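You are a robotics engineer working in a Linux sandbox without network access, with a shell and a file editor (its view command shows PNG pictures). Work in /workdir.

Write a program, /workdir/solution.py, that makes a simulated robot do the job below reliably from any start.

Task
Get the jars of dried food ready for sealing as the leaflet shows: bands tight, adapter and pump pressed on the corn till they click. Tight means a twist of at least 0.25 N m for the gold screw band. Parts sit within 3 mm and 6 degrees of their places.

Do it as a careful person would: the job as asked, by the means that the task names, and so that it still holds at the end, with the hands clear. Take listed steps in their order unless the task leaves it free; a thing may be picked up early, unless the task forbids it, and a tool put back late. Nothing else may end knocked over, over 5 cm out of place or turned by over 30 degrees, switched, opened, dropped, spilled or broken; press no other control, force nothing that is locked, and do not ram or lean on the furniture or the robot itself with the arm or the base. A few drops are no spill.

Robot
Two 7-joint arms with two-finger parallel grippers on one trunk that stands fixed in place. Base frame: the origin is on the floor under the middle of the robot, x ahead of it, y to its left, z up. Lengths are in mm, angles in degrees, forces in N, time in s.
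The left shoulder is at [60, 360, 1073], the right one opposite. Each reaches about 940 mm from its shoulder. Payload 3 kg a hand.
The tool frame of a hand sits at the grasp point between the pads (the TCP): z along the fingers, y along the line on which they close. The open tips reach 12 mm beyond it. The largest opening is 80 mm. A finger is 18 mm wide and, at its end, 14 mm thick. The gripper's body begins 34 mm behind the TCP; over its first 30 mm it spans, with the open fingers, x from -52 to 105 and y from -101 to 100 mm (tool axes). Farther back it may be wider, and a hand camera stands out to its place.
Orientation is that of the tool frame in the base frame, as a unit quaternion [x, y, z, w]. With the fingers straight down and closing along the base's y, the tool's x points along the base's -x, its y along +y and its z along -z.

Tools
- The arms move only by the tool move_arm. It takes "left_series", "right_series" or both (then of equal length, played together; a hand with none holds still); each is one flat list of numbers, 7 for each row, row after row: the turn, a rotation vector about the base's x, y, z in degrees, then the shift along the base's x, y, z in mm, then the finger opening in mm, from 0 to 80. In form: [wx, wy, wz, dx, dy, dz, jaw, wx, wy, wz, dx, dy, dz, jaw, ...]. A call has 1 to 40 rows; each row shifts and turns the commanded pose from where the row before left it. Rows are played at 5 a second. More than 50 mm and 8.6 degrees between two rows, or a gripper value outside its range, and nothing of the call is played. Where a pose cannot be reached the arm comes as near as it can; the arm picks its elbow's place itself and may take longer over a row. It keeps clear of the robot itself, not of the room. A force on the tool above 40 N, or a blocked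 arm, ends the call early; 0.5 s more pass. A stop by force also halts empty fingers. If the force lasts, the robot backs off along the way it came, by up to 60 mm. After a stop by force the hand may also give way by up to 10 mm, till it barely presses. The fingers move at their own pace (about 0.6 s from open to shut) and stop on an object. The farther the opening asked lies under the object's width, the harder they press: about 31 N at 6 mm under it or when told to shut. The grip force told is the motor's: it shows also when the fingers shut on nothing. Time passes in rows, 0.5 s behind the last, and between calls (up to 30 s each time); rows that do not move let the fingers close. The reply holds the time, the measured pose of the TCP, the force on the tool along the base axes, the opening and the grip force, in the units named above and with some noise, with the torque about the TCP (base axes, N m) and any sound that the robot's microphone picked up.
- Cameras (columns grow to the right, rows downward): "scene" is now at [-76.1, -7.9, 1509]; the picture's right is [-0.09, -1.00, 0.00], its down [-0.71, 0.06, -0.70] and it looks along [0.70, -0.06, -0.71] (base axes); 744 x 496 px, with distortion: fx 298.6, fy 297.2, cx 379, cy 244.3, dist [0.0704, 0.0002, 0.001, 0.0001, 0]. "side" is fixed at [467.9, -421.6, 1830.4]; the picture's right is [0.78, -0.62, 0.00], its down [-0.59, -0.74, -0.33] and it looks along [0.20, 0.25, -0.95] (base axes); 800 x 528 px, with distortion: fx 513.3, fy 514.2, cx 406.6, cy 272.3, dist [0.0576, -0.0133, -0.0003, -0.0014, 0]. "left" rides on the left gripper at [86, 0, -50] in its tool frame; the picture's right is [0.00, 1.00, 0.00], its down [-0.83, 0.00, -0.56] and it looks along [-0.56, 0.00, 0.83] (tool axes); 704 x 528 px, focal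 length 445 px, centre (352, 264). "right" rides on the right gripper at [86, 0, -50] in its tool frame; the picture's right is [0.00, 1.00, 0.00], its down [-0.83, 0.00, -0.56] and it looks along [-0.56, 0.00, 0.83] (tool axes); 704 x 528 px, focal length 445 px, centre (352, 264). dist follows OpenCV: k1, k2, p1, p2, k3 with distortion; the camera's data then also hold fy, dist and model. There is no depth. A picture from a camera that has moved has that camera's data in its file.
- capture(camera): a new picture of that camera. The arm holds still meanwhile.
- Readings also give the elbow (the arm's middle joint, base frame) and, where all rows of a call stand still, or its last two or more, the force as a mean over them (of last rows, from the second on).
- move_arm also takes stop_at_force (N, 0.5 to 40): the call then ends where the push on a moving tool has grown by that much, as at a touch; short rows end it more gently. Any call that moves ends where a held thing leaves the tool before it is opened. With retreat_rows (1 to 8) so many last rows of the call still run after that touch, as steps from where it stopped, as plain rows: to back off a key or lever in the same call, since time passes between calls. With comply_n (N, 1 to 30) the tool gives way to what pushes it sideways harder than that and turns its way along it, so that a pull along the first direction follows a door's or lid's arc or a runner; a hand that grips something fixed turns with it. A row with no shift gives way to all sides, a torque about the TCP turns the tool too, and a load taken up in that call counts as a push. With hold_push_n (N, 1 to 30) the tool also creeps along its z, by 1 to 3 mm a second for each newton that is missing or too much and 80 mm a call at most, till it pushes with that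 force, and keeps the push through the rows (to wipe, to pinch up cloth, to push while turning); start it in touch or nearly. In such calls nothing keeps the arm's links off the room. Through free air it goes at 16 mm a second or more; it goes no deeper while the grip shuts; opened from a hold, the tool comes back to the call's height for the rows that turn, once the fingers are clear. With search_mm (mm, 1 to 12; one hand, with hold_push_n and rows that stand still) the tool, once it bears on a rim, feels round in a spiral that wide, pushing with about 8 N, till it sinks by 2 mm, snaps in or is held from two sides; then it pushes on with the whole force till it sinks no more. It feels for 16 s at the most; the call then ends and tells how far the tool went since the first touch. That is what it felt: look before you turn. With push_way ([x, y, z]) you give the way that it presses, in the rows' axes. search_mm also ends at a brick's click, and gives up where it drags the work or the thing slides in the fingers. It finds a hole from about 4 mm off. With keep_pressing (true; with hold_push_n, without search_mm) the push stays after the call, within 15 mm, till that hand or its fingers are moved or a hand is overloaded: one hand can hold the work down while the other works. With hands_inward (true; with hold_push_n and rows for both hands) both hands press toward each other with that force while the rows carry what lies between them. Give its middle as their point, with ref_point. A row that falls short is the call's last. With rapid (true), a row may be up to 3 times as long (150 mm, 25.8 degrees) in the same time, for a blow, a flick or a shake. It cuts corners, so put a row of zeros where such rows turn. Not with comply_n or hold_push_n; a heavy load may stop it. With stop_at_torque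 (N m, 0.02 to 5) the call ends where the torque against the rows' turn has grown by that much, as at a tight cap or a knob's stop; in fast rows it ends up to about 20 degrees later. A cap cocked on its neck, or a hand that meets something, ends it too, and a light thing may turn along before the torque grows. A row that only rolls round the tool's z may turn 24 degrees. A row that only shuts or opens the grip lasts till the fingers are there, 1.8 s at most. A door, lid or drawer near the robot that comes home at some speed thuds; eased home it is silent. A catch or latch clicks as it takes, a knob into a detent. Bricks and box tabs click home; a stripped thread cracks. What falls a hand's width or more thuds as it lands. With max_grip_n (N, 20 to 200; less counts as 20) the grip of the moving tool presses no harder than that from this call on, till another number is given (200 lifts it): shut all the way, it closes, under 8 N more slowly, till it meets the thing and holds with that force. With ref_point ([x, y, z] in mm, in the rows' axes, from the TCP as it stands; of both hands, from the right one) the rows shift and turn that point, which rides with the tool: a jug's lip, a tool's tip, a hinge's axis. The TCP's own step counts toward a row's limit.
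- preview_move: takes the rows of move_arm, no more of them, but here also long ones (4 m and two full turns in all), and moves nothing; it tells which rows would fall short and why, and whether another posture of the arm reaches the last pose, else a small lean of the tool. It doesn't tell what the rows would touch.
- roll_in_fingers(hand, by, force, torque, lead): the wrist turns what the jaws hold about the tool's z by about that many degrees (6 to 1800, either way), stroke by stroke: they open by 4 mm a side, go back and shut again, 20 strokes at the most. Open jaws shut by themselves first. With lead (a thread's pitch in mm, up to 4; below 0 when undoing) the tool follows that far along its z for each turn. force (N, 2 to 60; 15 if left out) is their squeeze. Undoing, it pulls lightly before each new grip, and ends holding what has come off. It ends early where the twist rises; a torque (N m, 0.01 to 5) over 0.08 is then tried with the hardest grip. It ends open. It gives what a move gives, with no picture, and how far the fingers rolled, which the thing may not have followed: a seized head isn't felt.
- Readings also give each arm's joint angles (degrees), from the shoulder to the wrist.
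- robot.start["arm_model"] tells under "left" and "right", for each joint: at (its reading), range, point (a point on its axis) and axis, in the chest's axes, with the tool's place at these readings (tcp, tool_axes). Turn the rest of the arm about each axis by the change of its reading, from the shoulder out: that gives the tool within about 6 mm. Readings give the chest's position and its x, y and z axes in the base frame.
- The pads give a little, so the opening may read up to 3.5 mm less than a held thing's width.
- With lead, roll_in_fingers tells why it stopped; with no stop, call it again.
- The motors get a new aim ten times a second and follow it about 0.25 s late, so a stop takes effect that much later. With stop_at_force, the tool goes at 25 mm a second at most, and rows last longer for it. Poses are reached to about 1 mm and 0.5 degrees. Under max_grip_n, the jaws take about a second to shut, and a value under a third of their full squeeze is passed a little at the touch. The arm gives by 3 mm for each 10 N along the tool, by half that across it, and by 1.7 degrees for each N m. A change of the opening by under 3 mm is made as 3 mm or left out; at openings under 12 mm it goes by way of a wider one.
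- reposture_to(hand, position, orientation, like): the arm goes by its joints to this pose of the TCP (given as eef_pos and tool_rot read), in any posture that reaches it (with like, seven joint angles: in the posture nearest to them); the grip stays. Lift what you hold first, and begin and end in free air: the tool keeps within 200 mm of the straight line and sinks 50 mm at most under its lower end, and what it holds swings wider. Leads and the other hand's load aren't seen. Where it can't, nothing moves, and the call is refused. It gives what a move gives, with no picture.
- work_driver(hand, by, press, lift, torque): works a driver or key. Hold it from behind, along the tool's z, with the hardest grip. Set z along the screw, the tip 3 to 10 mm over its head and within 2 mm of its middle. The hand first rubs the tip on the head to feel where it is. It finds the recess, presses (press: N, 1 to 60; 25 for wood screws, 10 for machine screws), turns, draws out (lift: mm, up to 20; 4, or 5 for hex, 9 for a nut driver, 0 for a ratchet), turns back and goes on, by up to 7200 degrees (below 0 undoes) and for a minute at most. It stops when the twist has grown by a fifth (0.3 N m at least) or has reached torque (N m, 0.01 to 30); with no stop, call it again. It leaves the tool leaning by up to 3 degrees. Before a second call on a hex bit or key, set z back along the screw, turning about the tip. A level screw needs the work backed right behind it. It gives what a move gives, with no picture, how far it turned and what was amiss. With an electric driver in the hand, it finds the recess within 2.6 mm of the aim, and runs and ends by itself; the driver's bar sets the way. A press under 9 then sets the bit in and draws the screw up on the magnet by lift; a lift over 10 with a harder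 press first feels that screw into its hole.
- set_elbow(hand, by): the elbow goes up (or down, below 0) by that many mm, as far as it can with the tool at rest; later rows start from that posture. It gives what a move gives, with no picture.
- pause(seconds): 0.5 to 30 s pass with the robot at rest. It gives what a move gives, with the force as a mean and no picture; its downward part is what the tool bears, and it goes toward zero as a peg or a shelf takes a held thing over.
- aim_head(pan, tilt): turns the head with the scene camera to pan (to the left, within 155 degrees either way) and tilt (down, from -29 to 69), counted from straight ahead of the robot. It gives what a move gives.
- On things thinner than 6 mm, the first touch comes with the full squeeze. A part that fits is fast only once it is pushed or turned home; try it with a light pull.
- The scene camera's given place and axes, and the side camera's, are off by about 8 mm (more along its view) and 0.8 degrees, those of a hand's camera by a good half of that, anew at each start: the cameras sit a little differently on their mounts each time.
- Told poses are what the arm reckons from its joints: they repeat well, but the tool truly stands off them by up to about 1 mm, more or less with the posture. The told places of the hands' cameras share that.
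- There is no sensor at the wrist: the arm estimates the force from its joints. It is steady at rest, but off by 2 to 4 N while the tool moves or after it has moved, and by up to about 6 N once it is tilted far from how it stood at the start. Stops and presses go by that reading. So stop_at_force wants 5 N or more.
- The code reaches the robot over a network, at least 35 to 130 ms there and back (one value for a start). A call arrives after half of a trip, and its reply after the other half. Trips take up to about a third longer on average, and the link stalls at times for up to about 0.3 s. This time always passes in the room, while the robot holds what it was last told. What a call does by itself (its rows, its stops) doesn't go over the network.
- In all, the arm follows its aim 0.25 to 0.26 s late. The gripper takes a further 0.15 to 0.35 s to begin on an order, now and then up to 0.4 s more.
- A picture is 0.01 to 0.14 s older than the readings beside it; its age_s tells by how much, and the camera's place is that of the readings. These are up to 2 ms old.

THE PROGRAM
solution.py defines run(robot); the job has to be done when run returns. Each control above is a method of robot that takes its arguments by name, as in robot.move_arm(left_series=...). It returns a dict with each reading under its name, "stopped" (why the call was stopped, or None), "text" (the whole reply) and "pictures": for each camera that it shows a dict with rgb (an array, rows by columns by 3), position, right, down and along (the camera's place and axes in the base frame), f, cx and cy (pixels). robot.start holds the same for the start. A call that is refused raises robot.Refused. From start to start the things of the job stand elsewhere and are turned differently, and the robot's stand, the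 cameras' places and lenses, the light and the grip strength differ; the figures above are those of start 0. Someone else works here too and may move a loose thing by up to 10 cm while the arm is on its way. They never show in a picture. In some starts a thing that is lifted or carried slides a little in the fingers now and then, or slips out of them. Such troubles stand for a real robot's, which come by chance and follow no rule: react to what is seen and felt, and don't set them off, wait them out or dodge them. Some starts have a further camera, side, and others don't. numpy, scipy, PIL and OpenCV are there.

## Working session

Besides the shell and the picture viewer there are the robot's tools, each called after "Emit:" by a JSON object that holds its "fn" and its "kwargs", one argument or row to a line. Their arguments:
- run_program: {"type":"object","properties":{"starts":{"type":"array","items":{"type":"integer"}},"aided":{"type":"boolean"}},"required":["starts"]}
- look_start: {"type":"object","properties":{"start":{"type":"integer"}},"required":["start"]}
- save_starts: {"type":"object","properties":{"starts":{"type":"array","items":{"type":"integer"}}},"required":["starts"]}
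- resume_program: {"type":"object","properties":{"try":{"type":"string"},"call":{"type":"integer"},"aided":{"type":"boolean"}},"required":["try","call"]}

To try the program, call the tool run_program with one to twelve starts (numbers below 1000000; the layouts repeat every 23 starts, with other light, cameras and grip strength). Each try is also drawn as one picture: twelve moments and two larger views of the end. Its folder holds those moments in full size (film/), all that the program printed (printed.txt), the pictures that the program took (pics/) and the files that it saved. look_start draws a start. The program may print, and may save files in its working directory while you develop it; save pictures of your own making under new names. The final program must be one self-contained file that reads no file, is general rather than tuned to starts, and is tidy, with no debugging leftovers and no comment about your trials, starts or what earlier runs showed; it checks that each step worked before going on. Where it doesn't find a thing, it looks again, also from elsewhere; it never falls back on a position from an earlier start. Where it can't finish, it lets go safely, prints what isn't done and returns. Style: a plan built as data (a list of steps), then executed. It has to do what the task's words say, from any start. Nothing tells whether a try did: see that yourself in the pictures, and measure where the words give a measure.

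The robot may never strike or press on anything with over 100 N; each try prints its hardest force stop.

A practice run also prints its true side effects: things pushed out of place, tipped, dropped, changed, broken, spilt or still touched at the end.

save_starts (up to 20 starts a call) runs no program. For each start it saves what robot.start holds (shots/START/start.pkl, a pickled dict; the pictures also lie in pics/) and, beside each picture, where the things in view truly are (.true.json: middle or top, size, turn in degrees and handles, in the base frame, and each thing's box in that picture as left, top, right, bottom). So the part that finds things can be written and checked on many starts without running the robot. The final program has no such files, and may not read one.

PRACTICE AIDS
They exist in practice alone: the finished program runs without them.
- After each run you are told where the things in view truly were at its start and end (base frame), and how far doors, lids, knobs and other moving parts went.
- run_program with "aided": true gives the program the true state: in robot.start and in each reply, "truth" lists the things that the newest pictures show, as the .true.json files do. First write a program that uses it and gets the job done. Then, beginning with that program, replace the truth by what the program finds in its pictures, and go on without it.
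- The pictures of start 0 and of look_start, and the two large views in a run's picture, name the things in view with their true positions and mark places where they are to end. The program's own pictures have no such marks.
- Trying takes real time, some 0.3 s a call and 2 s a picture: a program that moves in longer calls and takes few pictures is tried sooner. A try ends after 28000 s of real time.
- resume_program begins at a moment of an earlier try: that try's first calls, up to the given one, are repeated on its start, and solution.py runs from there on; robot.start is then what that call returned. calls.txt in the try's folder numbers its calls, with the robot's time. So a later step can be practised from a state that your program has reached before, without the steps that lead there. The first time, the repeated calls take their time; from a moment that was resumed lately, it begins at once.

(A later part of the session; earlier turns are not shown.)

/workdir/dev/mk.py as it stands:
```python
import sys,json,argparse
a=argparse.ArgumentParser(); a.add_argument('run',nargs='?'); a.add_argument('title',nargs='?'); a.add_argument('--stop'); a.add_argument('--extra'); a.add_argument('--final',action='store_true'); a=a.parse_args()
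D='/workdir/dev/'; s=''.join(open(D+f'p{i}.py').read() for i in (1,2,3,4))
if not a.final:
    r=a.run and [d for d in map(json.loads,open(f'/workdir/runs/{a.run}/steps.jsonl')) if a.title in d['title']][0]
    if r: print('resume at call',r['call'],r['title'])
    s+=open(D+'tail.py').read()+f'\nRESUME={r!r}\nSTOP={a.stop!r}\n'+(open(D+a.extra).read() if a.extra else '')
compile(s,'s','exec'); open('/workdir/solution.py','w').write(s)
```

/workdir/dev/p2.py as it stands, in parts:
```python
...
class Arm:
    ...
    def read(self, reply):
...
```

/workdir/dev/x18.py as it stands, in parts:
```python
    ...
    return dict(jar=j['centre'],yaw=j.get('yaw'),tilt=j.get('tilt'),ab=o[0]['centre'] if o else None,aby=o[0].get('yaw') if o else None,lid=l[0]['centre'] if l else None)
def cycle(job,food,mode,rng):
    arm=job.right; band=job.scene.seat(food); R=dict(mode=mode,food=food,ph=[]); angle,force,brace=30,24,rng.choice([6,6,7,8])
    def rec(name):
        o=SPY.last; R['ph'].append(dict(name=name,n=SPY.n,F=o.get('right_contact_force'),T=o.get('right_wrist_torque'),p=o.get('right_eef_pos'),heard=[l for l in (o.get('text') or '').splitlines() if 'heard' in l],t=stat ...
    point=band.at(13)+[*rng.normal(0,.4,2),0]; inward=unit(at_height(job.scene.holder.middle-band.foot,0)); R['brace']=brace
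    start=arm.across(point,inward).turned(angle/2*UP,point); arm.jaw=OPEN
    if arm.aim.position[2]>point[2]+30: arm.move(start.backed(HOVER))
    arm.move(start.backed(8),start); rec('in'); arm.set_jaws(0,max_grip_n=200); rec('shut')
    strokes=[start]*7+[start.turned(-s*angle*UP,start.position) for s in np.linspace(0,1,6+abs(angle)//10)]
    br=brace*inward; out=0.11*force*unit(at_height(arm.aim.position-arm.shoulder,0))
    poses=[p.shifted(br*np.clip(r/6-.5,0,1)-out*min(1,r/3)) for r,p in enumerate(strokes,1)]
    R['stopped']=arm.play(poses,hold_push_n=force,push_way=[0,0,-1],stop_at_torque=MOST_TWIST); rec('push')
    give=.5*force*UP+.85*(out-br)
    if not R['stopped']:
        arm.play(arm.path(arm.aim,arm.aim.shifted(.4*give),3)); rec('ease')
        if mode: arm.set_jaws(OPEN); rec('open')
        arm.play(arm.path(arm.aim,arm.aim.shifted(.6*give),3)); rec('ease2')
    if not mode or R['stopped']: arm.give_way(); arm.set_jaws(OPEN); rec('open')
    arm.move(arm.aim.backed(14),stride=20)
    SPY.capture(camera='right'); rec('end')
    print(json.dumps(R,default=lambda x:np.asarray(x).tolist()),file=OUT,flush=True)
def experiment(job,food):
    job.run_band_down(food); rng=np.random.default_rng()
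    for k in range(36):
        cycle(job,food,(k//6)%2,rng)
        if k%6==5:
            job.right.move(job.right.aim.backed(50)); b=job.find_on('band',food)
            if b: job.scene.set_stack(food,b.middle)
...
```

Emit:
{"fn": "run_program", "kwargs": {
  "starts": [41,136,40,54,20,35],
  "aided": true
}}

```text
start 41: the program ran to its end; ended at 2030 s after 1322 calls; force stops 0; side effects: none; picture: runs/089_start41/film.png
truly, at the start (base frame, mm): jar holder middle [767.0, -92.0, 758.0], turned -90.0 degrees; jar of dried corn middle [664.0, 116.0, 793.0], turned -78.0 degrees; oxygen absorber middle [618.0, 330.0, 752.0], turned 168.0 degrees; gold jar lid middle [641.0, -275.0, 758.0], turned -90.0 degrees; jar of dried peas middle [631.0, 209.0, 793.0], turned -166.0 degrees; oxygen absorber middle [679.0, 329.0, 752.0], turned -78.0 degrees; gold jar lid middle [641.0, -375.0, 758.0], turned -90.0 degrees; jar of dried carrots middle [766.0, 137.0, 793.0], turned -78.0 degrees; oxygen absorber middle [752.0, 367.0, 752.0], turned -23.0 degrees; gold jar lid middle [745.0, -275.0, 758.0], turned -90.0 degrees; jar of dried beets middle [745.0, 235.0, 793.0], turned -78.0 degrees; oxygen absorber middle [832.0, 301.0, 752.0], turned -67.0 degrees; gold jar lid middle [745.0, -375.0, 758.0], turned -90.0 degrees; gold screw band middle [641.0, -475.0, 753.0], turned -90.0 degrees; gold screw band middle [745.0, -475.0, 753.0], turned -90.0 degrees; gold screw band middle [840.0, -426.0, 753.0], turned 173.0 degrees
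truly, at the end (base frame, mm): jar holder middle [693.0, -85.0, 758.0], turned -92.0 degrees; jar of dried corn middle [664.0, 116.0, 793.0], turned -78.0 degrees; oxygen absorber middle [750.0, -144.0, 835.0], turned 27.0 degrees; gold jar lid middle [641.0, -275.0, 758.0], turned -90.0 degrees; jar of dried peas middle [642.0, -26.0, 808.0], turned -54.0 degrees; oxygen absorber middle [753.0, -30.0, 835.0], turned 100.0 degrees; gold jar lid middle [756.0, -31.0, 857.0], turned 178.0 degrees; jar of dried carrots middle [756.0, -31.0, 808.0], turned -22.0 degrees; oxygen absorber middle [752.0, 367.0, 752.0], turned -23.0 degrees; gold jar lid middle [751.0, -145.0, 857.0], turned 16.0 degrees; jar of dried beets middle [751.0, -145.0, 808.0], turned -50.0 degrees; oxygen absorber middle [641.0, -20.0, 835.0], turned 78.0 degrees; gold jar lid middle [642.0, -25.0, 857.0], turned 57.0 degrees; gold screw band middle [751.0, -145.0, 852.0], turned -179.0 degrees; gold screw band middle [756.0, -31.0, 852.0], turned -139.0 degrees; gold screw band middle [642.0, -26.0, 852.0], turned 56.0 degrees
The jars are ready for sealing.

start 136: the program ran to its end; ended at 2122 s after 1343 calls; force stops 0; side effects: none; picture: runs/089_start136/film.png
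truly, at the start (base frame, mm): jar holder middle [663.0, -117.0, 758.0], turned -85.0 degrees; jar of dried corn middle [591.0, 85.0, 793.0], turned -90.0 degrees; oxygen absorber middle [512.0, 161.0, 748.0], turned -11.0 degrees; gold jar lid middle [586.0, -329.0, 758.0], turned -88.0 degrees; jar of dried peas middle [591.0, 185.0, 793.0], turned -90.0 degrees; oxygen absorber middle [555.0, 317.0, 752.0], turned 20.0 degrees; gold jar lid middle [590.0, -429.0, 758.0], turned -88.0 degrees; jar of dried carrots middle [695.0, 85.0, 793.0], turned -90.0 degrees; oxygen absorber middle [717.0, 318.0, 752.0], turned 78.0 degrees; gold jar lid middle [690.0, -325.0, 758.0], turned -88.0 degrees; jar of dried beets middle [695.0, 185.0, 793.0], turned -90.0 degrees; oxygen absorber middle [787.0, 227.0, 752.0], turned 35.0 degrees; gold jar lid middle [694.0, -425.0, 758.0], turned -88.0 degrees; gold screw band middle [593.0, -529.0, 753.0], turned -88.0 degrees; gold screw band middle [718.0, -520.0, 753.0], turned -53.0 degrees; gold screw band middle [817.0, -525.0, 753.0], turned 93.0 degrees
truly, at the end (base frame, mm): jar holder middle [662.0, -118.0, 758.0], turned -86.0 degrees; jar of dried corn middle [591.0, 85.0, 793.0], turned -90.0 degrees; oxygen absorber middle [712.0, -58.0, 835.0], turned 102.0 degrees; gold jar lid middle [586.0, -329.0, 758.0], turned -88.0 degrees; jar of dried peas middle [603.0, -64.0, 808.0], turned -21.0 degrees; oxygen absorber middle [555.0, 317.0, 752.0], turned 20.0 degrees; gold jar lid middle [718.0, -57.0, 857.0], turned 147.0 degrees; jar of dried carrots middle [718.0, -57.0, 808.0], turned -27.0 degrees; oxygen absorber middle [724.0, -167.0, 835.0], turned 76.0 degrees; gold jar lid middle [725.0, -171.0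, 857.0], turned -23.0 degrees; jar of dried beets middle [725.0, -171.0, 808.0], turned -173.0 degrees; oxygen absorber middle [604.0, -60.0, 835.0], turned 146.0 degrees; gold jar lid middle [604.0, -64.0, 857.0], turned -13.0 degrees; gold screw band middle [718.0, -57.0, 852.0], turned -107.0 degrees; gold screw band middle [603.0, -64.0, 852.0], turned 38.0 degrees; gold screw band middle [725.0, -171.0, 852.0], turned 59.0 degrees
stand the beets in the holder: the beets slipped out of the fingers
The jars are ready for sealing.

start 40: the program ran to its end; ended at 2086 s after 1321 calls; force stops 1, the hardest at 40 N; side effects: none; picture: runs/089_start40/film.png
truly, at the start (base frame, mm): jar holder middle [620.0, -68.0, 758.0], turned -176.0 degrees; jar of dried corn middle [591.0, 135.0, 793.0], turned -90.0 degrees; oxygen absorber middle [576.0, 312.0, 752.0], turned 160.0 degrees; gold jar lid middle [602.0, -277.0, 758.0], turned -87.0 degrees; jar of dried peas middle [605.0, 229.0, 793.0], turned -6.0 degrees; oxygen absorber middle [634.0, 317.0, 752.0], turned 99.0 degrees; gold jar lid middle [608.0, -377.0, 758.0], turned -87.0 degrees; jar of dried carrots middle [695.0, 135.0, 793.0], turned -90.0 degrees; oxygen absorber middle [776.0, 281.0, 752.0], turned -176.0 degrees; gold jar lid middle [706.0, -271.0, 758.0], turned -87.0 degrees; jar of dried beets middle [695.0, 235.0, 793.0], turned -90.0 degrees; oxygen absorber middle [837.0, 338.0, 752.0], turned -155.0 degrees; gold jar lid middle [711.0, -371.0, 758.0], turned -87.0 degrees; gold screw band middle [613.0, -476.0, 753.0], turned -87.0 degrees; gold screw band middle [717.0, -470.0, 753.0], turned -87.0 degrees; gold screw band middle [826.0, -384.0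, 753.0], turned -132.0 degrees
truly, at the end (base frame, mm): jar holder middle [620.0, -67.0, 758.0], turned -176.0 degrees; jar of dried corn middle [591.0, 135.0, 793.0], turned -90.0 degrees; oxygen absorber middle [679.0, -122.0, 835.0], turned -166.0 degrees; gold jar lid middle [602.0, -277.0, 758.0], turned -87.0 degrees; jar of dried peas middle [674.0, -10.0, 808.0], turned -99.0 degrees; oxygen absorber middle [565.0, -132.0, 835.0], turned -97.0 degrees; gold jar lid middle [680.0, -123.0, 857.0], turned 79.0 degrees; jar of dried carrots middle [680.0, -124.0, 808.0], turned -104.0 degrees; oxygen absorber middle [671.0, -11.0, 835.0], turned 44.0 degrees; gold jar lid middle [566.0, -130.0, 857.0], turned 56.0 degrees; jar of dried beets middle [566.0, -130.0, 808.0], turned 95.0 degrees; oxygen absorber middle [837.0, 338.0, 752.0], turned -155.0 degrees; gold jar lid middle [674.0, -10.0, 857.0], turned 129.0 degrees; gold screw band middle [566.0, -130.0, 852.0], turned -159.0 degrees; gold screw band middle [674.0, -10.0, 852.0], turned -157.0 degrees; gold screw band middle [680.0, -124.0, 852.0], turned -172.0 degrees
screw a band on the beets: the band is not to be seen where it was
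The jars are ready for sealing.

start 54: the program ran to its end; ended at 2082 s after 1328 calls; force stops 0; side effects: none; picture: runs/089_start54/film.png
truly, at the start (base frame, mm): jar holder middle [693.0, -29.0, 758.0], turned -92.0 degrees; jar of dried corn middle [541.0, 185.0, 793.0], turned -90.0 degrees; oxygen absorber middle [526.0, 411.0, 752.0], turned -61.0 degrees; gold jar lid middle [521.0, -227.0, 758.0], turned -89.0 degrees; jar of dried peas middle [541.0, 285.0, 793.0], turned -90.0 degrees; oxygen absorber middle [617.0, 404.0, 752.0], turned -12.0 degrees; gold jar lid middle [522.0, -327.0, 758.0], turned -89.0 degrees; jar of dried carrots middle [645.0, 185.0, 793.0], turned -90.0 degrees; oxygen absorber middle [676.0, 370.0, 752.0], turned 167.0 degrees; gold jar lid middle [625.0, -226.0, 758.0], turned -89.0 degrees; jar of dried beets middle [645.0, 285.0, 793.0], turned -90.0 degrees; oxygen absorber middle [771.0, 380.0, 752.0], turned -63.0 degrees; gold jar lid middle [626.0, -326.0, 758.0], turned -89.0 degrees; gold screw band middle [523.0, -427.0, 753.0], turned -89.0 degrees; gold screw band middle [627.0, -426.0, 753.0], turned -89.0 degrees; gold screw band middle [715.0, -387.0, 753.0], turned -83.0 degrees
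truly, at the end (base frame, mm): jar holder middle [678.0, -28.0, 758.0], turned -93.0 degrees; jar of dried corn middle [541.0, 185.0, 793.0], turned -90.0 degrees; oxygen absorber middle [526.0, 411.0, 752.0], turned -61.0 degrees; gold jar lid middle [521.0, -227.0, 758.0], turned -89.0 degrees; jar of dried peas middle [627.0, 33.0, 808.0], turned 64.0 degrees; oxygen absorber middle [742.0, 26.0, 835.0], turned -129.0 degrees; gold jar lid middle [741.0, 25.0, 857.0], turned -152.0 degrees; jar of dried carrots middle [741.0, 26.0, 808.0], turned 10.0 degrees; oxygen absorber middle [625.0, 30.0, 835.0], turned -15.0 degrees; gold jar lid middle [734.0, -88.0, 857.0], turned 44.0 degrees; jar of dried beets middle [734.0, -88.0, 808.0], turned -115.0 degrees; oxygen absorber middle [736.0, -89.0, 835.0], turned 93.0 degrees; gold jar lid middle [627.0, 33.0, 857.0], turned 91.0 degrees; gold screw band middle [734.0, -88.0, 852.0], turned -173.0 degrees; gold screw band middle [741.0, 26.0, 852.0], turned -88.0 degrees; gold screw band middle [627.0, 33.0, 852.0], turned -177.0 degrees
The jars are ready for sealing.

start 20: the program ran to its end; ended at 2046 s after 1294 calls; force stops 0; side effects: none; picture: runs/089_start20/film.png
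truly, at the start (base frame, mm): jar holder middle [712.0, -120.0, 758.0], turned -7.0 degrees; jar of dried corn middle [535.0, 71.0, 793.0], turned -109.0 degrees; oxygen absorber middle [530.0, 290.0, 752.0], turned -90.0 degrees; gold jar lid middle [541.0, -325.0, 758.0], turned -90.0 degrees; jar of dried peas middle [533.0, 200.0, 793.0], turned -46.0 degrees; oxygen absorber middle [588.0, 311.0, 752.0], turned 167.0 degrees; gold jar lid middle [541.0, -425.0, 758.0], turned -90.0 degrees; jar of dried carrots middle [645.0, 85.0, 793.0], turned -90.0 degrees; oxygen absorber middle [722.0, 218.0, 752.0], turned 169.0 degrees; gold jar lid middle [645.0, -325.0, 758.0], turned -90.0 degrees; jar of dried beets middle [645.0, 185.0, 793.0], turned -90.0 degrees; oxygen absorber middle [742.0, 301.0, 752.0], turned -116.0 degrees; gold jar lid middle [645.0, -425.0, 758.0], turned -90.0 degrees; gold screw band middle [541.0, -525.0, 753.0], turned -90.0 degrees; gold screw band middle [645.0, -525.0, 753.0], turned -90.0 degrees; gold screw band middle [746.0, -451.0, 753.0], turned -139.0 degrees
truly, at the end (base frame, mm): jar holder middle [674.0, -119.0, 758.0], turned -8.0 degrees; jar of dried corn middle [535.0, 71.0, 793.0], turned -109.0 degrees; oxygen absorber middle [739.0, -67.0, 835.0], turned -136.0 degrees; gold jar lid middle [541.0, -325.0, 758.0], turned -90.0 degrees; jar of dried peas middle [609.0, -164.0, 808.0], turned -126.0 degrees; oxygen absorber middle [588.0, 311.0, 752.0], turned 167.0 degrees; gold jar lid middle [626.0, -51.0, 857.0], turned 71.0 degrees; jar of dried carrots middle [626.0, -51.0, 808.0], turned 102.0 degrees; oxygen absorber middle [610.0, -162.0, 835.0], turned 112.0 degrees; gold jar lid middle [739.0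, -68.0, 857.0], turned 37.0 degrees; jar of dried beets middle [739.0, -68.0, 808.0], turned 68.0 degrees; oxygen absorber middle [624.0, -50.0, 835.0], turned 75.0 degrees; gold jar lid middle [609.0, -164.0, 857.0], turned -102.0 degrees; gold screw band middle [739.0, -68.0, 852.0], turned -170.0 degrees; gold screw band middle [626.0, -51.0, 852.0], turned 124.0 degrees; gold screw band middle [609.0, -164.0, 852.0], turned -67.0 degrees
The jars are ready for sealing.

start 35: the program ran to its end; ended at 2072 s after 1338 calls; force stops 0; side effects: none; picture: runs/089_start35/film.png
truly, at the start (base frame, mm): jar holder middle [757.0, -74.0, 758.0], turned -177.0 degrees; jar of dried corn middle [592.0, 140.0, 793.0], turned -91.0 degrees; oxygen absorber middle [568.0, 320.0, 752.0], turned -123.0 degrees; gold jar lid middle [593.0, -268.0, 758.0], turned -91.0 degrees; jar of dried peas middle [593.0, 240.0, 793.0], turned -91.0 degrees; oxygen absorber middle [654.0, 344.0, 752.0], turned -91.0 degrees; gold jar lid middle [590.0, -368.0, 758.0], turned -91.0 degrees; jar of dried carrots middle [696.0, 138.0, 793.0], turned -91.0 degrees; oxygen absorber middle [716.0, 359.0, 752.0], turned -13.0 degrees; gold jar lid middle [697.0, -271.0, 758.0], turned -91.0 degrees; jar of dried beets middle [697.0, 238.0, 793.0], turned -91.0 degrees; oxygen absorber middle [784.0, 254.0, 752.0], turned -96.0 degrees; gold jar lid middle [694.0, -371.0, 758.0], turned -91.0 degrees; gold screw band middle [588.0, -468.0, 753.0], turned -91.0 degrees; gold screw band middle [692.0, -471.0, 753.0], turned -91.0 degrees; gold screw band middle [809.0, -395.0, 753.0], turned -20.0 degrees
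truly, at the end (base frame, mm): jar holder middle [706.0, -61.0, 758.0], turned -179.0 degrees; jar of dried corn middle [592.0, 140.0, 793.0], turned -91.0 degrees; oxygen absorber middle [651.0, -118.0, 835.0], turned 81.0 degrees; gold jar lid middle [593.0, -268.0, 758.0], turned -91.0 degrees; jar of dried peas middle [763.0, -6.0, 808.0], turned -26.0 degrees; oxygen absorber middle [759.0, -124.0, 835.0], turned 163.0 degrees; gold jar lid middle [764.0, -120.0, 857.0], turned 99.0 degrees; jar of dried carrots middle [764.0, -120.0, 808.0], turned 101.0 degrees; oxygen absorber middle [716.0, 359.0, 752.0], turned -13.0 degrees; gold jar lid middle [650.0, -121.0, 857.0], turned 48.0 degrees; jar of dried beets middle [650.0, -121.0, 808.0], turned 97.0 degrees; oxygen absorber middle [760.0, -5.0, 835.0], turned 30.0 degrees; gold jar lid middle [763.0, -6.0, 857.0], turned 142.0 degrees; gold screw band middle [650.0, -121.0, 852.0], turned -161.0 degrees; gold screw band middle [763.0, -6.0, 852.0], turned -135.0 degrees; gold screw band middle [764.0, -120.0, 852.0], turned -47.0 degrees
The jars are ready for sealing.
```

```bash
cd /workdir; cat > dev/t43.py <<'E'
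import sys,glob,json,numpy as np,collections
S=collections.defaultdict(list); live=0
def rel(t): return complex(*np.subtract(t['ab'],t['jar'])[:2])*np.exp(-1j*np.radians(t['yaw']))
for f in sorted(glob.glob(f'/workdir/runs/{sys.argv[1]}*/exp.jsonl')):
    R=[json.loads(l) for l in open(f)]
    for p,r in zip(R,R[1:]):
        a,b=p['ph'][-1]['t'],r['ph'][-1]['t']
        if p['food']!=r['food'] or not(a and b and a['ab'] and b['ab']): continue
        live+=len({json.dumps(q['t']) for q in r['ph'][:-1]})>1
        d=abs(rel(b)-rel(a)); ph={q['name']:q for q in r['ph']}
        lat=np.hypot(*np.subtract(ph['push']['F'],ph.get('ease2',ph['open'])['F'] if r['mode'] else ph['open']['F'])[:2])
        S[r['mode']].append((d,lat,r['brace'],bool(r['stopped']),(b['yaw']-a['yaw']+180)%360-180))
        if d>2.2 or not b['lid'] or any(q['heard'] for q in r['ph']) or (r['stopped'] and 0):
            print(f.split('/')[-2],r['food'],'mode',r['mode'],'brace',r['brace'],'d %.1f'%d,'#',r['ph'][0]['n'],r['stopped'],b['lid'] is None)
            for q in r['ph'][:-1]: print('     ',q['name'],np.round(q['p'],1),np.round(q['F']),np.round(q['T'],2),q['heard'],q['t'] and (np.round(rel(q['t']),1),q['t']['tilt']))
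print('live',live)
for k,v in S.items():
    v=np.array(v,float); print(k,len(v),'rms %.2f'%np.sqrt((v[:,0]**2).mean()),'>1.6:',(v[:,0]>1.6).sum(),'>2.2:',(v[:,0]>2.2).sum(),'stops',v[:,3].sum(),'lat %.1f'%v[:,1].mean(),'spin %.0f'%v[:,4].mean())
E
python dev/t43.py 089 | cut -c1-170; grep -h "passed its" runs/089_start40/log.txt | cut -c1-200
```

```text
089_start136 peas mode 0 brace 6 d 2.6 # 395 False False
      in [604.  -62.6 856.2] [1. 0. 0.] [-0.01  0.12 -0.09] [] (np.complex128(-0.9+0.4j), 0)
      shut [604.2 -62.7 856.2] [ 0. -1.  0.] [ 0.15  0.09 -0.09] [] (np.complex128(0.4+0.9j), 0)
      push [609.  -63.7 852.8] [-2.  6. 24.] [-0.41 -0.14  0.43] [] (np.complex128(-1+2j), 1)
      ease [608.8 -63.8 852.8] [ 1.  4. 16.] [-0.39 -0.48  0.22] [] (np.complex128(-1+2j), 1)
      ease2 [606.8 -64.3 852.9] [4. 0. 5.] [-0.33 -0.29  0.11] [] (np.complex128(-1+1j), 2)
      open [607.1 -64.3 852.9] [ 0. -0.  0.] [ 0.05 -0.02  0.02] [] (np.complex128(-1.1+3j), 0)
089_start136 beets mode 0 brace 6 d 2.3 # 1234 False False
      in [ 725.7 -169.1  856.8] [ 1. -1. -0.] [ 0.07 -0.03 -0.04] [] (np.complex128(-1.6-1.6j), 0)
      shut [ 725.8 -169.   856.8] [ 1. -2. -0.] [ 0.19 -0.06 -0.05] [] (np.complex128(-2.5-1.2j), 0)
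      push [ 726.9 -169.3  852.8] [11. -6. 24.] [-0.6  -0.23  0.33] [] (np.complex128(-2.9-1.4j), 0)
      ease [ 727.1 -169.4  852.7] [ 9. -4. 16.] [-0.43 -0.17  0.18] [] (np.complex128(-2.9-1.4j), 0)
      ease2 [ 727.2 -169.5  852.7] [ 6. -2.  5.] [-0.34 -0.37  0.02] [] (np.complex128(-1.9-1.2j), 0)
      open [ 727.6 -169.5  852.6] [-1.  0.  1.] [-0.06 -0.11 -0.08] [] (np.complex128(-3.7-2.5j), 0)
089_start136 beets mode 0 brace 7 d 3.4 # 1265 False False
      in [ 726.7 -169.5  856.5] [2. 0. 2.] [-0.03  0.12 -0.08] [] (np.complex128(-3.9-4.6j), 0)
      shut [ 726.8 -169.5  856.4] [2. 2. 1.] [-0.13  0.11 -0.11] [] (np.complex128(-3.9-4.6j), 0)
      push [ 726.7 -168.7  852.7] [12. -6. 25.] [-0.51 -0.26  0.68] [] (np.complex128(-3.6-4.6j), 0)
      ease [ 726.8 -168.8  852.6] [10. -4. 19.] [-0.44 -0.34  0.55] [] (np.complex128(-3.5-4.7j), 0)
      ease2 [ 727.2 -169.2  852.7] [ 4. -2.  8.] [-0.28 -0.53  0.19] [] (np.complex128(-4.6-5.5j), 0)
      open [ 727.5 -169.4  852.4] [-0. -0.  2.] [ 0.02 -0.17  0.03] [] (np.complex128(-2.7-7.8j), 0)
089_start136 beets mode 1 brace 6 d 2.7 # 1305 False False
      in [ 725.  -169.2  856.1] [-1. -1.  2.] [ 0.   -0.21  0.02] [] (np.complex128(-1.3-6.9j), 0)
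      shut [ 725.1 -169.4  855.7] [-0. -1.  1.] [ 0.08 -0.17  0.  ] [] (np.complex128(-2.4-6.6j), 0)
      push [ 726.1 -168.9  853. ] [14. -9. 24.] [-0.5  -0.09  0.62] [] (np.complex128(-1.4-6.2j), 0)
      ease [ 726.5 -169.   852.8] [11. -6. 17.] [-0.42 -0.12  0.31] [] (np.complex128(-1.4-6.2j), 0)
      open [ 726.7 -169.1  852.6] [ 0. -0.  2.] [-0.01  0.07 -0.06] [] (np.complex128(-0.5-5.1j), 0)
      ease2 [ 723.8 -167.8  848.2] [ 1. -1. -0.] [ 0.15  0.1  -0.15] [] (np.complex128(0.5-5j), 0)
089_start20 peas mode 1 brace 8 d 2.3 # 304 False False
      in [ 609.3 -162.8  855.7] [ 1. -0. -0.] [-0.05  0.38 -0.1 ] [] (np.complex128(1.8-0.9j), 0)
      shut [ 609.1 -163.1  855.9] [ 2. -1. -0.] [-0.02  0.42 -0.14] [] (np.complex128(2.2+0j), 0)
      push [ 611.9 -162.8  850.5] [-15. -11.  23.] [-0.49  0.64  0.66] [] (np.complex128(3-0.1j), 2)
      ease [ 612.  -163.   850.4] [-9. -6. 14.] [-0.26  0.42  0.35] [] (np.complex128(3+0.9j), 2)
      open [ 611.9 -163.1  850.4] [-1.  1.  1.] [-0.17  0.19  0.07] [] (np.complex128(4-0.1j), 0)
      ease2 [ 609.5 -162.9  852. ] [-1.  1. -2.] [-0.05  0.14  0.11] [] (np.complex128(4-0.1j), 0)
089_start20 peas mode 1 brace 8 d 2.3 # 429 False False
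      in [ 609.8 -163.2  856.1] [1. 1. 2.] [-0.11  0.18 -0.01] [] (np.complex128(-1.4+0.3j), 0)
      shut [ 609.8 -163.3  856. ] [1. 0. 1.] [-0.1   0.21 -0.01] [] (np.complex128(-1.4+0.3j), 0)
      push [ 612.8 -166.8  854.7] [-10. -19.  25.] [-0.44  1.3   0.95] [] (np.complex128(-1.4-0.1j), 2)
      ease [ 612.3 -166.6  854.8] [ -5. -14.  15.] [-0.41  1.14  0.59] [] (np.complex128(-0j), 2)
      open [ 612.2 -166.7  854.9] [1. 0. 0.] [-0.07  0.25  0.14] [] (np.complex128(0.8-0.7j), 0)
      ease2 [ 610.3 -162.5  856.2] [-1.  1.  1.] [-0.28  0.09  0.  ] [] (np.complex128(0.8-0.7j), 0)
089_start20 peas mode 1 brace 8 d 3.8 # 527 False False
      in [ 608.7 -161.8  856.2] [-0. -0.  1.] [0.16 0.19 0.1 ] [] (np.complex128(-0.5-1.9j), 0)
      shut [ 608.6 -161.9  856. ] [-0. -0.  1.] [0.15 0.17 0.08] [] (np.complex128(-0.5-1.9j), 0)
      push [ 614.  -158.5  853.4] [-9. -6. 23.] [-0.23  0.38  0.55] [] (np.complex128(-0+0j), 4)
      ease [ 613.2 -159.1  852.9] [-4. -1. 14.] [-0.07 -0.02  0.32] [] (np.complex128(-0.8-1.2j), 3)
      open [ 613.1 -159.2  852.9] [ 0.  0. -0.] [-0.07  0.18  0.23] [] (np.complex128(-1.3+1.8j), 0)
      ease2 [ 610.2 -162.1  853.2] [ 1.  1. -2.] [-0.05  0.38  0.09] [] (np.complex128(-1.3+1.8j), 0)
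089_start20 peas mode 1 brace 8 d 2.5 # 543 False False
      in [ 609.3 -162.2  855.8] [1. 0. 0.] [-0.08  0.2   0.16] [] (np.complex128(-0.3+1j), 0)
      shut [ 609.2 -162.2  855.8] [1. 0. 0.] [-0.04  0.24  0.15] [] (np.complex128(-1.5+1.6j), 0)
      push [ 612.9 -165.7  854.4] [-13. -19.  26.] [-0.6   1.18  0.87] [] (np.complex128(-1.4+0.3j), 2)
      ease [ 612.3 -165.5  854.6] [ -6. -14.  15.] [-0.61  0.82  0.59] [] (np.complex128(-2.8+0.5j), 2)
      open [ 612.1 -164.6  854.6] [ 0. -1. -2.] [-0.07  0.12  0.06] [] (np.complex128(-2.8+0.5j), 0)
      ease2 [ 610.1 -161.1  855.5] [ 1. -1. -1.] [0.01 0.24 0.08] [] (np.complex128(-2.8+0.5j), 0)
089_start20 carrots mode 0 brace 6 d 2.2 # 711 False False
      in [625.8 -47.9 856.2] [ 1.  0. -0.] [0.   0.41 0.3 ] [] (np.complex128(-2-1j), 0)
      shut [625.9 -48.1 856.2] [ 1.  0. -1.] [0.04 0.45 0.27] [] (np.complex128(-2-1j), 0)
      push [628.5 -49.2 853.3] [-6.  4. 24.] [-0.34 -0.07  0.53] [] (np.complex128(-1+0.2j), 1)
      ease [628.5 -49.3 853.3] [-3.  3. 17.] [-0.46 -0.21  0.34] [] (np.complex128(-1+0.2j), 0)
      ease2 [628.2 -49.1 853.3] [2. 0. 4.] [-0.48 -0.29  0.13] [] (np.complex128(-2.1-0.6j), 0)
      open [628.2 -49.  853.2] [ 0.  2. -1.] [-0.17  0.02  0.01] [] (np.complex128(0j), 0)
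089_start20 carrots mode 0 brace 6 d 2.3 # 738 False False
      in [627.4 -49.1 856.6] [-0.  0. -0.] [0.1  0.25 0.03] [] (np.complex128(1.5+1.3j), 0)
      shut [626.9 -49.1 856.5] [-1.  0.  0.] [-0.03  0.22  0.07] [] (np.complex128(2.3+1.9j), 0)
      push [628.9 -49.2 853.3] [-8.  4. 24.] [-0.11  0.34  0.47] [] (np.complex128(1.7+1.4j), 1)
      ease [628.9 -49.2 853.3] [-5.  2. 18.] [-0.18  0.24  0.27] [] (np.complex128(2.6+1j), 1)
      ease2 [628.9 -48.9 853.3] [-0. -0.  6.] [-0.18  0.17  0.02] [] (np.complex128(1.7+1.5j), 1)
      open [628.8 -48.8 853.2] [-0.  1. -0.] [ 0.02  0.38 -0.05] [] (np.complex128(1.6+3.7j), 0)
089_start35 carrots mode 0 brace 7 d 2.6 # 886 False False
      in [ 762.5 -121.1  856.6] [1. 1. 0.] [-0.05  0.31  0.04] [] (np.complex128(-5+5j), 0)
      shut [ 762.4 -121.1  856.5] [ 1.  0. -0.] [-0.02  0.3   0.05] [] (np.complex128(-5+5j), 0)
      push [ 762.5 -120.8  852.6] [10. -7. 24.] [-0.13  0.3   0.6 ] [] (np.complex128(-5.1+5.1j), 1)
      ease [ 762.8 -120.9  852.6] [ 6. -5. 18.] [0.01 0.22 0.36] [] (np.complex128(-5.1+5.1j), 0)
      ease2 [ 763.2 -120.9  852.5] [-0. -2.  7.] [0.06 0.11 0.11] [] (np.complex128(-5.2+5j), 0)
      open [ 763.2 -120.8  852.5] [0. 0. 0.] [0.02 0.17 0.01] [] (np.complex128(-2.9+6.6j), 0)
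089_start35 carrots mode 1 brace 8 d 2.7 # 934 False False
      in [ 762.2 -121.5  857.1] [-0. -0.  0.] [0.14 0.07 0.  ] [] (np.complex128(-2.1+3.9j), 0)
      shut [ 762.5 -121.8  856. ] [-1. -0.  1.] [0.13 0.05 0.05] [] (np.complex128(-3.2+4.9j), 0)
      push [ 762.6 -120.8  852. ] [ 8. -8. 23.] [-0.63  0.08  0.4 ] [] (np.complex128(-3.2+4j), 0)
      ease [ 762.8 -120.8  852. ] [ 3. -6. 18.] [-0.35  0.07 -0.01] [] (np.complex128(-2.8+5.3j), 0)
      open [ 762.9 -120.6  851.1] [-0. -1.  0.] [ 0.01  0.19 -0.02] [] (np.complex128(-4.2+5.7j), 0)
      ease2 [ 761.  -120.2  846.1] [-0.  1. -1.] [-0.09  0.29  0.03] [] (np.complex128(-4.2+5.7j), 0)
089_start40 beets mode 1 brace 7 d 2.4 # 1201 False False
      in [ 566.  -130.5  855.5] [-1.  0.  0.] [ 0.06 -0.11  0.24] [] (np.complex128(-0.3-1j), 0)
      shut [ 566.1 -130.5  855.5] [-1.  0.  0.] [ 0.12 -0.16  0.2 ] [] (np.complex128(-0.3-1j), 0)
      push [ 568.2 -128.1  853.4] [-7. -9. 23.] [-0.04  0.1   0.63] [] (np.complex128(0.2-1j), 2)
      ease [ 567.9 -128.3  853.4] [-3. -4. 14.] [ 0.01 -0.08  0.3 ] [] (np.complex128(0j), 2)
      open [ 567.8 -128.4  853.3] [-0. -0.  0.] [ 0.13  0.   -0.04] [] (np.complex128(0.9+1.1j), 0)
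      ease2 [ 566.6 -130.4  855.3] [0. 1. 0.] [ 0.03 -0.02 -0.19] [] (np.complex128(0.9+1.1j), 0)
089_start40 beets mode 0 brace 8 d 2.5 # 1234 False False
      in [ 567.4 -130.4  856. ] [ 0.  1. -0.] [ 0.01 -0.1   0.04] [] (np.complex128(1.8+2.6j), 0)
      shut [ 567.3 -130.8  855.8] [0. 1. 0.] [ 0.05 -0.02  0.15] [] (np.complex128(1.8+2.6j), 0)
      push [ 570.  -133.2  853.5] [-11. -19.  24.] [-0.5   0.79  0.74] [] (np.complex128(0.7+3.1j), 1)
      ease [ 569.5 -133.4  853.5] [ -5. -14.  13.] [-0.44  0.65  0.36] [] (np.complex128(0.2+2.2j), 1)
      ease2 [ 567.3 -132.6  854.2] [ 0. -4. -1.] [-0.19  0.13  0.05] [] (np.complex128(1+1.7j), 2)
      open [ 567.9 -131.   855.3] [ 0. -0. -0.] [ 0.06 -0.01 -0.16] [] (np.complex128(-0.3+1.4j), 0)
089_start41 peas mode 0 brace 6 d 3.3 # 473 False False
      in [644.6 -24.6 856.7] [1. 1. 1.] [ 0.04  0.08 -0.02] [] (np.complex128(-0.7+0.7j), 0)
      shut [644.3 -24.3 856.7] [1. 2. 2.] [ 0.04  0.15 -0.06] [] (np.complex128(-0.7+0.7j), 0)
      push [646.3 -25.3 853.4] [-8.  4. 24.] [-0.06  0.1   0.65] [] (np.complex128(-0.9+0.3j), 1)
      ease [646.  -25.3 853.4] [-3.  4. 17.] [ 0.   -0.06  0.41] [] (np.complex128(-0.9+0.3j), 1)
      ease2 [645.6 -25.  853. ] [3. 1. 4.] [ 0.08 -0.23  0.17] [] (np.complex128(-0+0j), 0)
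      open [646.2 -24.8 852.2] [0. 0. 2.] [ 0.27 -0.11 -0.04] [] (np.complex128(-1.8+3.8j), 0)
089_start54 peas mode 1 brace 8 d 2.8 # 549 True False
      in [629.3  34.2 856.5] [-0.  2. -1.] [ 0.01 -0.14  0.14] [] (np.complex128(-1.3+1.5j), 0)
      shut [629.4  34.  856.3] [ 0.  2. -1.] [ 0.   -0.11  0.15] [] (np.complex128(-1.3+1.5j), 0)
      push [632.6  33.1 852.9] [-2. -1.  2.] [0.09 0.09 0.09] [] (np.complex128(-1.7+1.1j), 1)
      open [632.4  32.8 852.5] [ 1. -0. -2.] [0.24 0.07 0.  ] [] (np.complex128(-3.6-0j), 0)
089_start54 beets mode 0 brace 8 d 2.6 # 1136 False False
      in [734.  -87.5 857.1] [-0.  1. -3.] [ 0.1  -0.13 -0.03] [] (np.complex128(1.1+0.9j), 0)
      shut [734.3 -87.6 856.8] [ 1.  1. -3.] [ 0.15 -0.03  0.01] [] (np.complex128(0.3+3j), 1)
      push [735.4 -87.7 850.9] [11. -9. 23.] [-0.04 -0.16  0.55] [] (np.complex128(-0+3.2j), 0)
      ease [735.6 -87.8 850.7] [ 8. -6. 17.] [ 0.11 -0.37  0.2 ] [] (np.complex128(0.9+3.5j), 0)
      ease2 [735.8 -88.  850.7] [ 3. -1.  7.] [ 0.15 -0.4   0.02] [] (np.complex128(0.9+3.5j), 0)
      open [735.7 -88.  850.6] [-1. -0. -2.] [ 0.21 -0.17  0.  ] [] (np.complex128(0.9+3.5j), 0)
live 630
0 306 rms 1.04 >1.6: 28 >2.2: 9 stops 23.0 lat 11.0 spin -25
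1 324 rms 1.02 >1.6: 23 >2.2: 8 stops 17.0 lat 11.8 spin -25
```

```bash
cd /workdir && cat > dev/t44.py <<'E'
import sys,glob,json,numpy as np,collections
def rel(t): return complex(*np.subtract(t['ab'],t['jar'])[:2])*np.exp(-1j*np.radians(t['yaw']))
D=[]
for f in sorted(glob.glob(f'/workdir/runs/{sys.argv[1]}*/exp.jsonl')):
    R=[json.loads(l) for l in open(f)]
    for k,r in enumerate(R):
        ph={q['name']:q for q in r['ph']}
        if not all(q['t'] and q['t']['ab'] for q in r['ph']) or r['stopped']: continue
        i=[q['name'] for q in r['ph']].index('open'); pre=r['ph'][i-1]
        D.append(dict(run=f.split('/')[-2],food=r['food'],mode=r['mode'],brace=r['brace'],first=k==0 or R[k-1]['food']!=r['food'],d=abs(rel(ph['end']['t'])-rel(ph['in']['t'])),
          dopen=abs(rel(ph['open']['t'])-rel(pre['t'])),dshut=abs(rel(ph['shut']['t'])-rel(ph['in']['t'])),dpush=abs(rel(ph['push']['t'])-rel(ph['shut']['t'])),
          tilt=ph['push']['t']['tilt'],pretilt=pre['t']['tilt'],lat=np.hypot(*np.subtract(ph['push']['F'],ph['open']['F'])[:2]),tw=ph['push']['T'][2]-ph['open']['T'][2],
          prelat=np.hypot(*np.subtract(pre['F'],ph['open']['F'])[:2]),predn=pre['F'][2]-ph['open']['F'][2],preT=np.hypot(*np.subtract(pre['T'],ph['open']['T'])[:2]),sink=ph['shut']['p'][2]-ph['push']['p'][2],x=ph['in']['p'][0]))
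def table(key,D):
    G=collections.defaultdict(list)
    for d in D: G[key(d)].append(d)
    for k,v in sorted(G.items()):
        g=lambda n: np.array([d[n] for d in v],float); rms=lambda n: np.sqrt((g(n)**2).mean())
        print('  ',k,len(v),'rms %.2f (shut %.2f push %.2f open %.2f)'%(rms('d'),rms('dshut'),rms('dpush'),rms('dopen')),'>2.2: %d'%(g('d')>2.2).sum(),'tilt %.1f lat %.1f tw %.2f+-%.2f sink %.1f'%(g('tilt').mean(),g('lat').mean(),g('tw').mean(),g('tw').std(),g('sink').mean()))
if __name__=='__main__':
  for n,k in dict(brace=lambda d:(d['mode'],d['brace']),tilt=lambda d:(d['mode'],min(d['tilt'],3)),pretilt=lambda d:(d['mode'],min(d['pretilt'],2)),lat=lambda d:int(d['lat']//3*3),preT=lambda d:(d['mode'],int(d['preT']//.2)),far=lambda d:(d['x']>700,d['mode']),first=lambda d:d['first'],jar=lambda d:(d['run'][4:],d['food'])).items(): print(n); table(k,D)
E
python dev/t44.py 089
```

```text
brace
   (0, 6) 158 rms 1.05 (shut 0.81 push 0.88 open 0.91) >2.2: 5 tilt 0.4 lat 10.8 tw 0.53+-0.11 sink 3.3
   (0, 7) 77 rms 1.04 (shut 0.87 push 0.90 open 0.89) >2.2: 2 tilt 0.6 lat 12.1 tw 0.55+-0.09 sink 3.1
   (0, 8) 64 rms 0.99 (shut 0.88 push 0.99 open 0.81) >2.2: 2 tilt 1.0 lat 13.6 tw 0.58+-0.14 sink 3.4
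   (1, 6) 152 rms 0.96 (shut 0.73 push 0.87 open 0.82) >2.2: 1 tilt 0.3 lat 11.1 tw 0.53+-0.10 sink 3.4
   (1, 7) 77 rms 0.98 (shut 0.72 push 0.85 open 0.84) >2.2: 1 tilt 0.6 lat 12.8 tw 0.55+-0.11 sink 3.2
   (1, 8) 78 rms 1.13 (shut 0.82 push 1.00 open 0.97) >2.2: 5 tilt 1.0 lat 14.0 tw 0.57+-0.11 sink 3.1
tilt
   (0, 0) 149 rms 1.00 (shut 0.88 push 0.83 open 0.85) >2.2: 3 tilt 0.0 lat 11.1 tw 0.53+-0.11 sink 3.5
   (0, 1) 135 rms 1.09 (shut 0.81 push 0.95 open 0.94) >2.2: 6 tilt 1.0 lat 12.2 tw 0.56+-0.11 sink 3.0
   (0, 2) 14 rms 0.94 (shut 0.76 push 1.04 open 0.65) >2.2: 0 tilt 2.0 lat 14.1 tw 0.62+-0.13 sink 3.2
   (0, 3) 1 rms 0.45 (shut 1.00 push 3.26 open 1.00) >2.2: 0 tilt 4.0 lat 14.4 tw 0.41+-0.00 sink 9.9
   (1, 0) 149 rms 0.98 (shut 0.75 push 0.77 open 0.78) >2.2: 2 tilt 0.0 lat 11.7 tw 0.52+-0.10 sink 3.5
   (1, 1) 139 rms 0.93 (shut 0.73 push 0.96 open 0.91) >2.2: 0 tilt 1.0 lat 12.6 tw 0.57+-0.10 sink 3.1
   (1, 2) 18 rms 1.43 (shut 0.88 push 1.23 open 1.00) >2.2: 4 tilt 2.0 lat 13.9 tw 0.58+-0.11 sink 2.7
   (1, 3) 1 rms 3.83 (shut 0.00 push 2.00 open 3.02) >2.2: 1 tilt 4.0 lat 11.5 tw 0.32+-0.00 sink 2.6
pretilt
   (0, 0) 222 rms 1.00 (shut 0.81 push 0.89 open 0.86) >2.2: 6 tilt 0.5 lat 12.0 tw 0.55+-0.11 sink 3.2
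   (0, 1) 71 rms 1.08 (shut 0.93 push 0.89 open 0.90) >2.2: 1 tilt 0.5 lat 10.6 tw 0.53+-0.11 sink 3.4
   (0, 2) 6 rms 1.81 (shut 0.82 push 1.71 open 1.30) >2.2: 2 tilt 1.7 lat 16.2 tw 0.69+-0.21 sink 5.3
   (1, 0) 208 rms 0.97 (shut 0.73 push 0.80 open 0.80) >2.2: 2 tilt 0.3 lat 12.0 tw 0.54+-0.11 sink 3.4
   (1, 1) 90 rms 0.90 (shut 0.79 push 1.05 open 0.95) >2.2: 0 tilt 1.1 lat 12.7 tw 0.55+-0.09 sink 3.0
   (1, 2) 9 rms 2.27 (shut 0.82 push 1.23 open 1.41) >2.2: 5 tilt 2.2 lat 14.7 tw 0.58+-0.16 sink 2.5
lat
   3 15 rms 1.28 (shut 1.00 push 0.88 open 0.86) >2.2: 0 tilt 0.5 lat 5.3 tw 0.50+-0.08 sink 3.2
   6 82 rms 1.09 (shut 0.80 push 0.92 open 0.98) >2.2: 4 tilt 0.4 lat 7.9 tw 0.49+-0.09 sink 3.5
   9 233 rms 0.97 (shut 0.78 push 0.90 open 0.82) >2.2: 4 tilt 0.5 lat 10.6 tw 0.52+-0.09 sink 3.3
   12 178 rms 1.01 (shut 0.82 push 0.90 open 0.89) >2.2: 3 tilt 0.8 lat 13.3 tw 0.56+-0.10 sink 3.3
   15 63 rms 0.99 (shut 0.75 push 0.91 open 0.89) >2.2: 1 tilt 0.6 lat 16.2 tw 0.62+-0.13 sink 3.4
   18 31 rms 1.04 (shut 0.80 push 0.91 open 0.93) >2.2: 1 tilt 0.7 lat 19.1 tw 0.68+-0.11 sink 3.1
   21 4 rms 2.20 (shut 0.87 push 1.02 open 0.87) >2.2: 3 tilt 1.5 lat 21.9 tw 0.80+-0.07 sink 1.7
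preT
   (0, 0) 133 rms 0.92 (shut 0.88 push 0.94 open 0.81) >2.2: 1 tilt 0.7 lat 11.5 tw 0.55+-0.11 sink 3.0
   (0, 1) 133 rms 1.09 (shut 0.83 push 0.88 open 0.89) >2.2: 5 tilt 0.5 lat 12.1 tw 0.55+-0.12 sink 3.6
   (0, 2) 29 rms 1.28 (shut 0.74 push 0.96 open 1.16) >2.2: 3 tilt 0.4 lat 11.0 tw 0.52+-0.11 sink 3.3
   (0, 3) 4 rms 0.85 (shut 0.71 push 0.82 open 0.71) >2.2: 0 tilt 0.0 lat 11.5 tw 0.44+-0.09 sink 3.4
   (1, 0) 158 rms 0.99 (shut 0.73 push 0.91 open 0.86) >2.2: 2 tilt 0.6 lat 11.3 tw 0.54+-0.09 sink 3.3
   (1, 1) 95 rms 1.00 (shut 0.80 push 0.89 open 0.81) >2.2: 2 tilt 0.6 lat 12.3 tw 0.54+-0.10 sink 3.3
   (1, 2) 39 rms 1.09 (shut 0.73 push 0.91 open 0.99) >2.2: 1 tilt 0.3 lat 14.4 tw 0.58+-0.13 sink 3.1
   (1, 3) 12 rms 0.74 (shut 0.71 push 0.69 open 0.92) >2.2: 0 tilt 0.2 lat 14.8 tw 0.52+-0.14 sink 3.4
   (1, 4) 3 rms 1.99 (shut 0.82 push 1.00 open 0.82) >2.2: 2 tilt 1.3 lat 20.4 tw 0.76+-0.07 sink 2.3
far
   (False, 0) 151 rms 1.06 (shut 0.80 push 0.95 open 0.94) >2.2: 5 tilt 0.5 lat 12.4 tw 0.56+-0.13 sink 3.4
   (False, 1) 147 rms 1.02 (shut 0.74 push 0.87 open 0.80) >2.2: 5 tilt 0.5 lat 12.7 tw 0.55+-0.12 sink 3.3
   (True, 0) 148 rms 1.01 (shut 0.88 push 0.88 open 0.82) >2.2: 4 tilt 0.7 lat 11.0 tw 0.53+-0.09 sink 3.2
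   (True, 1) 160 rms 1.01 (shut 0.76 push 0.92 open 0.93) >2.2: 2 tilt 0.7 lat 11.8 tw 0.54+-0.09 sink 3.2
first
   False 590 rms 1.03 (shut 0.80 push 0.91 open 0.88) >2.2: 16 tilt 0.6 lat 12.0 tw 0.55+-0.11 sink 3.3
   True 16 rms 0.91 (shut 0.83 push 0.84 open 0.56) >2.2: 0 tilt 0.6 lat 10.2 tw 0.50+-0.11 sink 2.1
jar
   ('start136', 'beets') 35 rms 1.32 (shut 0.93 push 0.74 open 1.15) >2.2: 3 tilt 0.4 lat 11.2 tw 0.52+-0.09 sink 2.8
   ('start136', 'carrots') 35 rms 0.97 (shut 0.86 push 0.99 open 1.00) >2.2: 0 tilt 0.8 lat 11.8 tw 0.55+-0.08 sink 2.4
   ('start136', 'peas') 36 rms 1.05 (shut 0.75 push 0.81 open 0.82) >2.2: 1 tilt 0.2 lat 10.5 tw 0.51+-0.09 sink 2.8
   ('start20', 'beets') 33 rms 1.06 (shut 0.83 push 1.03 open 0.63) >2.2: 0 tilt 0.6 lat 11.3 tw 0.53+-0.09 sink 4.0
   ('start20', 'carrots') 35 rms 1.16 (shut 0.82 push 0.89 open 0.92) >2.2: 2 tilt 0.3 lat 10.6 tw 0.52+-0.10 sink 3.6
   ('start20', 'peas') 28 rms 1.45 (shut 0.84 push 0.95 open 0.98) >2.2: 4 tilt 1.0 lat 17.7 tw 0.66+-0.15 sink 3.7
   ('start35', 'beets') 32 rms 0.90 (shut 0.75 push 0.89 open 0.90) >2.2: 0 tilt 0.5 lat 17.1 tw 0.63+-0.08 sink 3.3
   ('start35', 'carrots') 34 rms 1.13 (shut 0.86 push 0.69 open 1.06) >2.2: 2 tilt 0.3 lat 9.7 tw 0.51+-0.08 sink 3.8
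   ('start35', 'peas') 35 rms 0.90 (shut 0.79 push 0.96 open 0.77) >2.2: 0 tilt 1.2 lat 11.7 tw 0.56+-0.09 sink 2.7
   ('start40', 'beets') 31 rms 1.06 (shut 0.67 push 0.93 open 0.88) >2.2: 2 tilt 0.7 lat 16.2 tw 0.67+-0.13 sink 2.7
   ('start40', 'carrots') 34 rms 0.77 (shut 0.66 push 0.92 open 0.78) >2.2: 0 tilt 0.3 lat 10.6 tw 0.45+-0.11 sink 2.8
   ('start40', 'peas') 35 rms 0.86 (shut 0.72 push 0.99 open 0.70) >2.2: 0 tilt 0.4 lat 10.6 tw 0.54+-0.11 sink 3.9
   ('start41', 'beets') 36 rms 0.81 (shut 0.65 push 0.84 open 0.62) >2.2: 0 tilt 0.7 lat 11.5 tw 0.53+-0.09 sink 3.1
   ('start41', 'carrots') 35 rms 0.83 (shut 0.76 push 1.02 open 0.77) >2.2: 0 tilt 1.1 lat 11.8 tw 0.52+-0.10 sink 2.3
   ('start41', 'peas') 34 rms 1.15 (shut 0.83 push 0.86 open 1.06) >2.2: 1 tilt 0.3 lat 11.0 tw 0.50+-0.10 sink 3.2
   ('start54', 'beets') 32 rms 1.07 (shut 0.85 push 0.77 open 0.89) >2.2: 1 tilt 0.1 lat 11.9 tw 0.51+-0.08 sink 3.8
   ('start54', 'carrots') 33 rms 0.87 (shut 0.85 push 0.96 open 0.85) >2.2: 0 tilt 0.7 lat 12.1 tw 0.58+-0.09 sink 3.9
   ('start54', 'peas') 33 rms 0.88 (shut 0.85 push 0.96 open 0.78) >2.2: 0 tilt 0.5 lat 10.2 tw 0.55+-0.07 sink 4.3
```

```bash
cd /workdir && python - <<'E'
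s=open('dev/x18.py').read()
s=s.replace("def cycle(job,food,mode,rng):","def cycle(job,food,mode,rng,brace):").replace("angle,force,brace=30,24,rng.choice([6,6,7,8])","angle,force=30,24")
s=s.replace("    SPY.capture(camera='right'); rec('end')","    rec('end')")
s=s.replace("""    for k in range(36):
        cycle(job,food,(k//6)%2,rng)
        if k%6==5:""","""    order=rng.permutation([0,2.5,4,5.5])
    for k in range(48):
        cycle(job,food,1,rng,float(order[k//12]))
        if k%12==11:""")
open('dev/x19.py','w').write(s)
E
python dev/mk.py --extra x19.py
```

```text
(no output)
```

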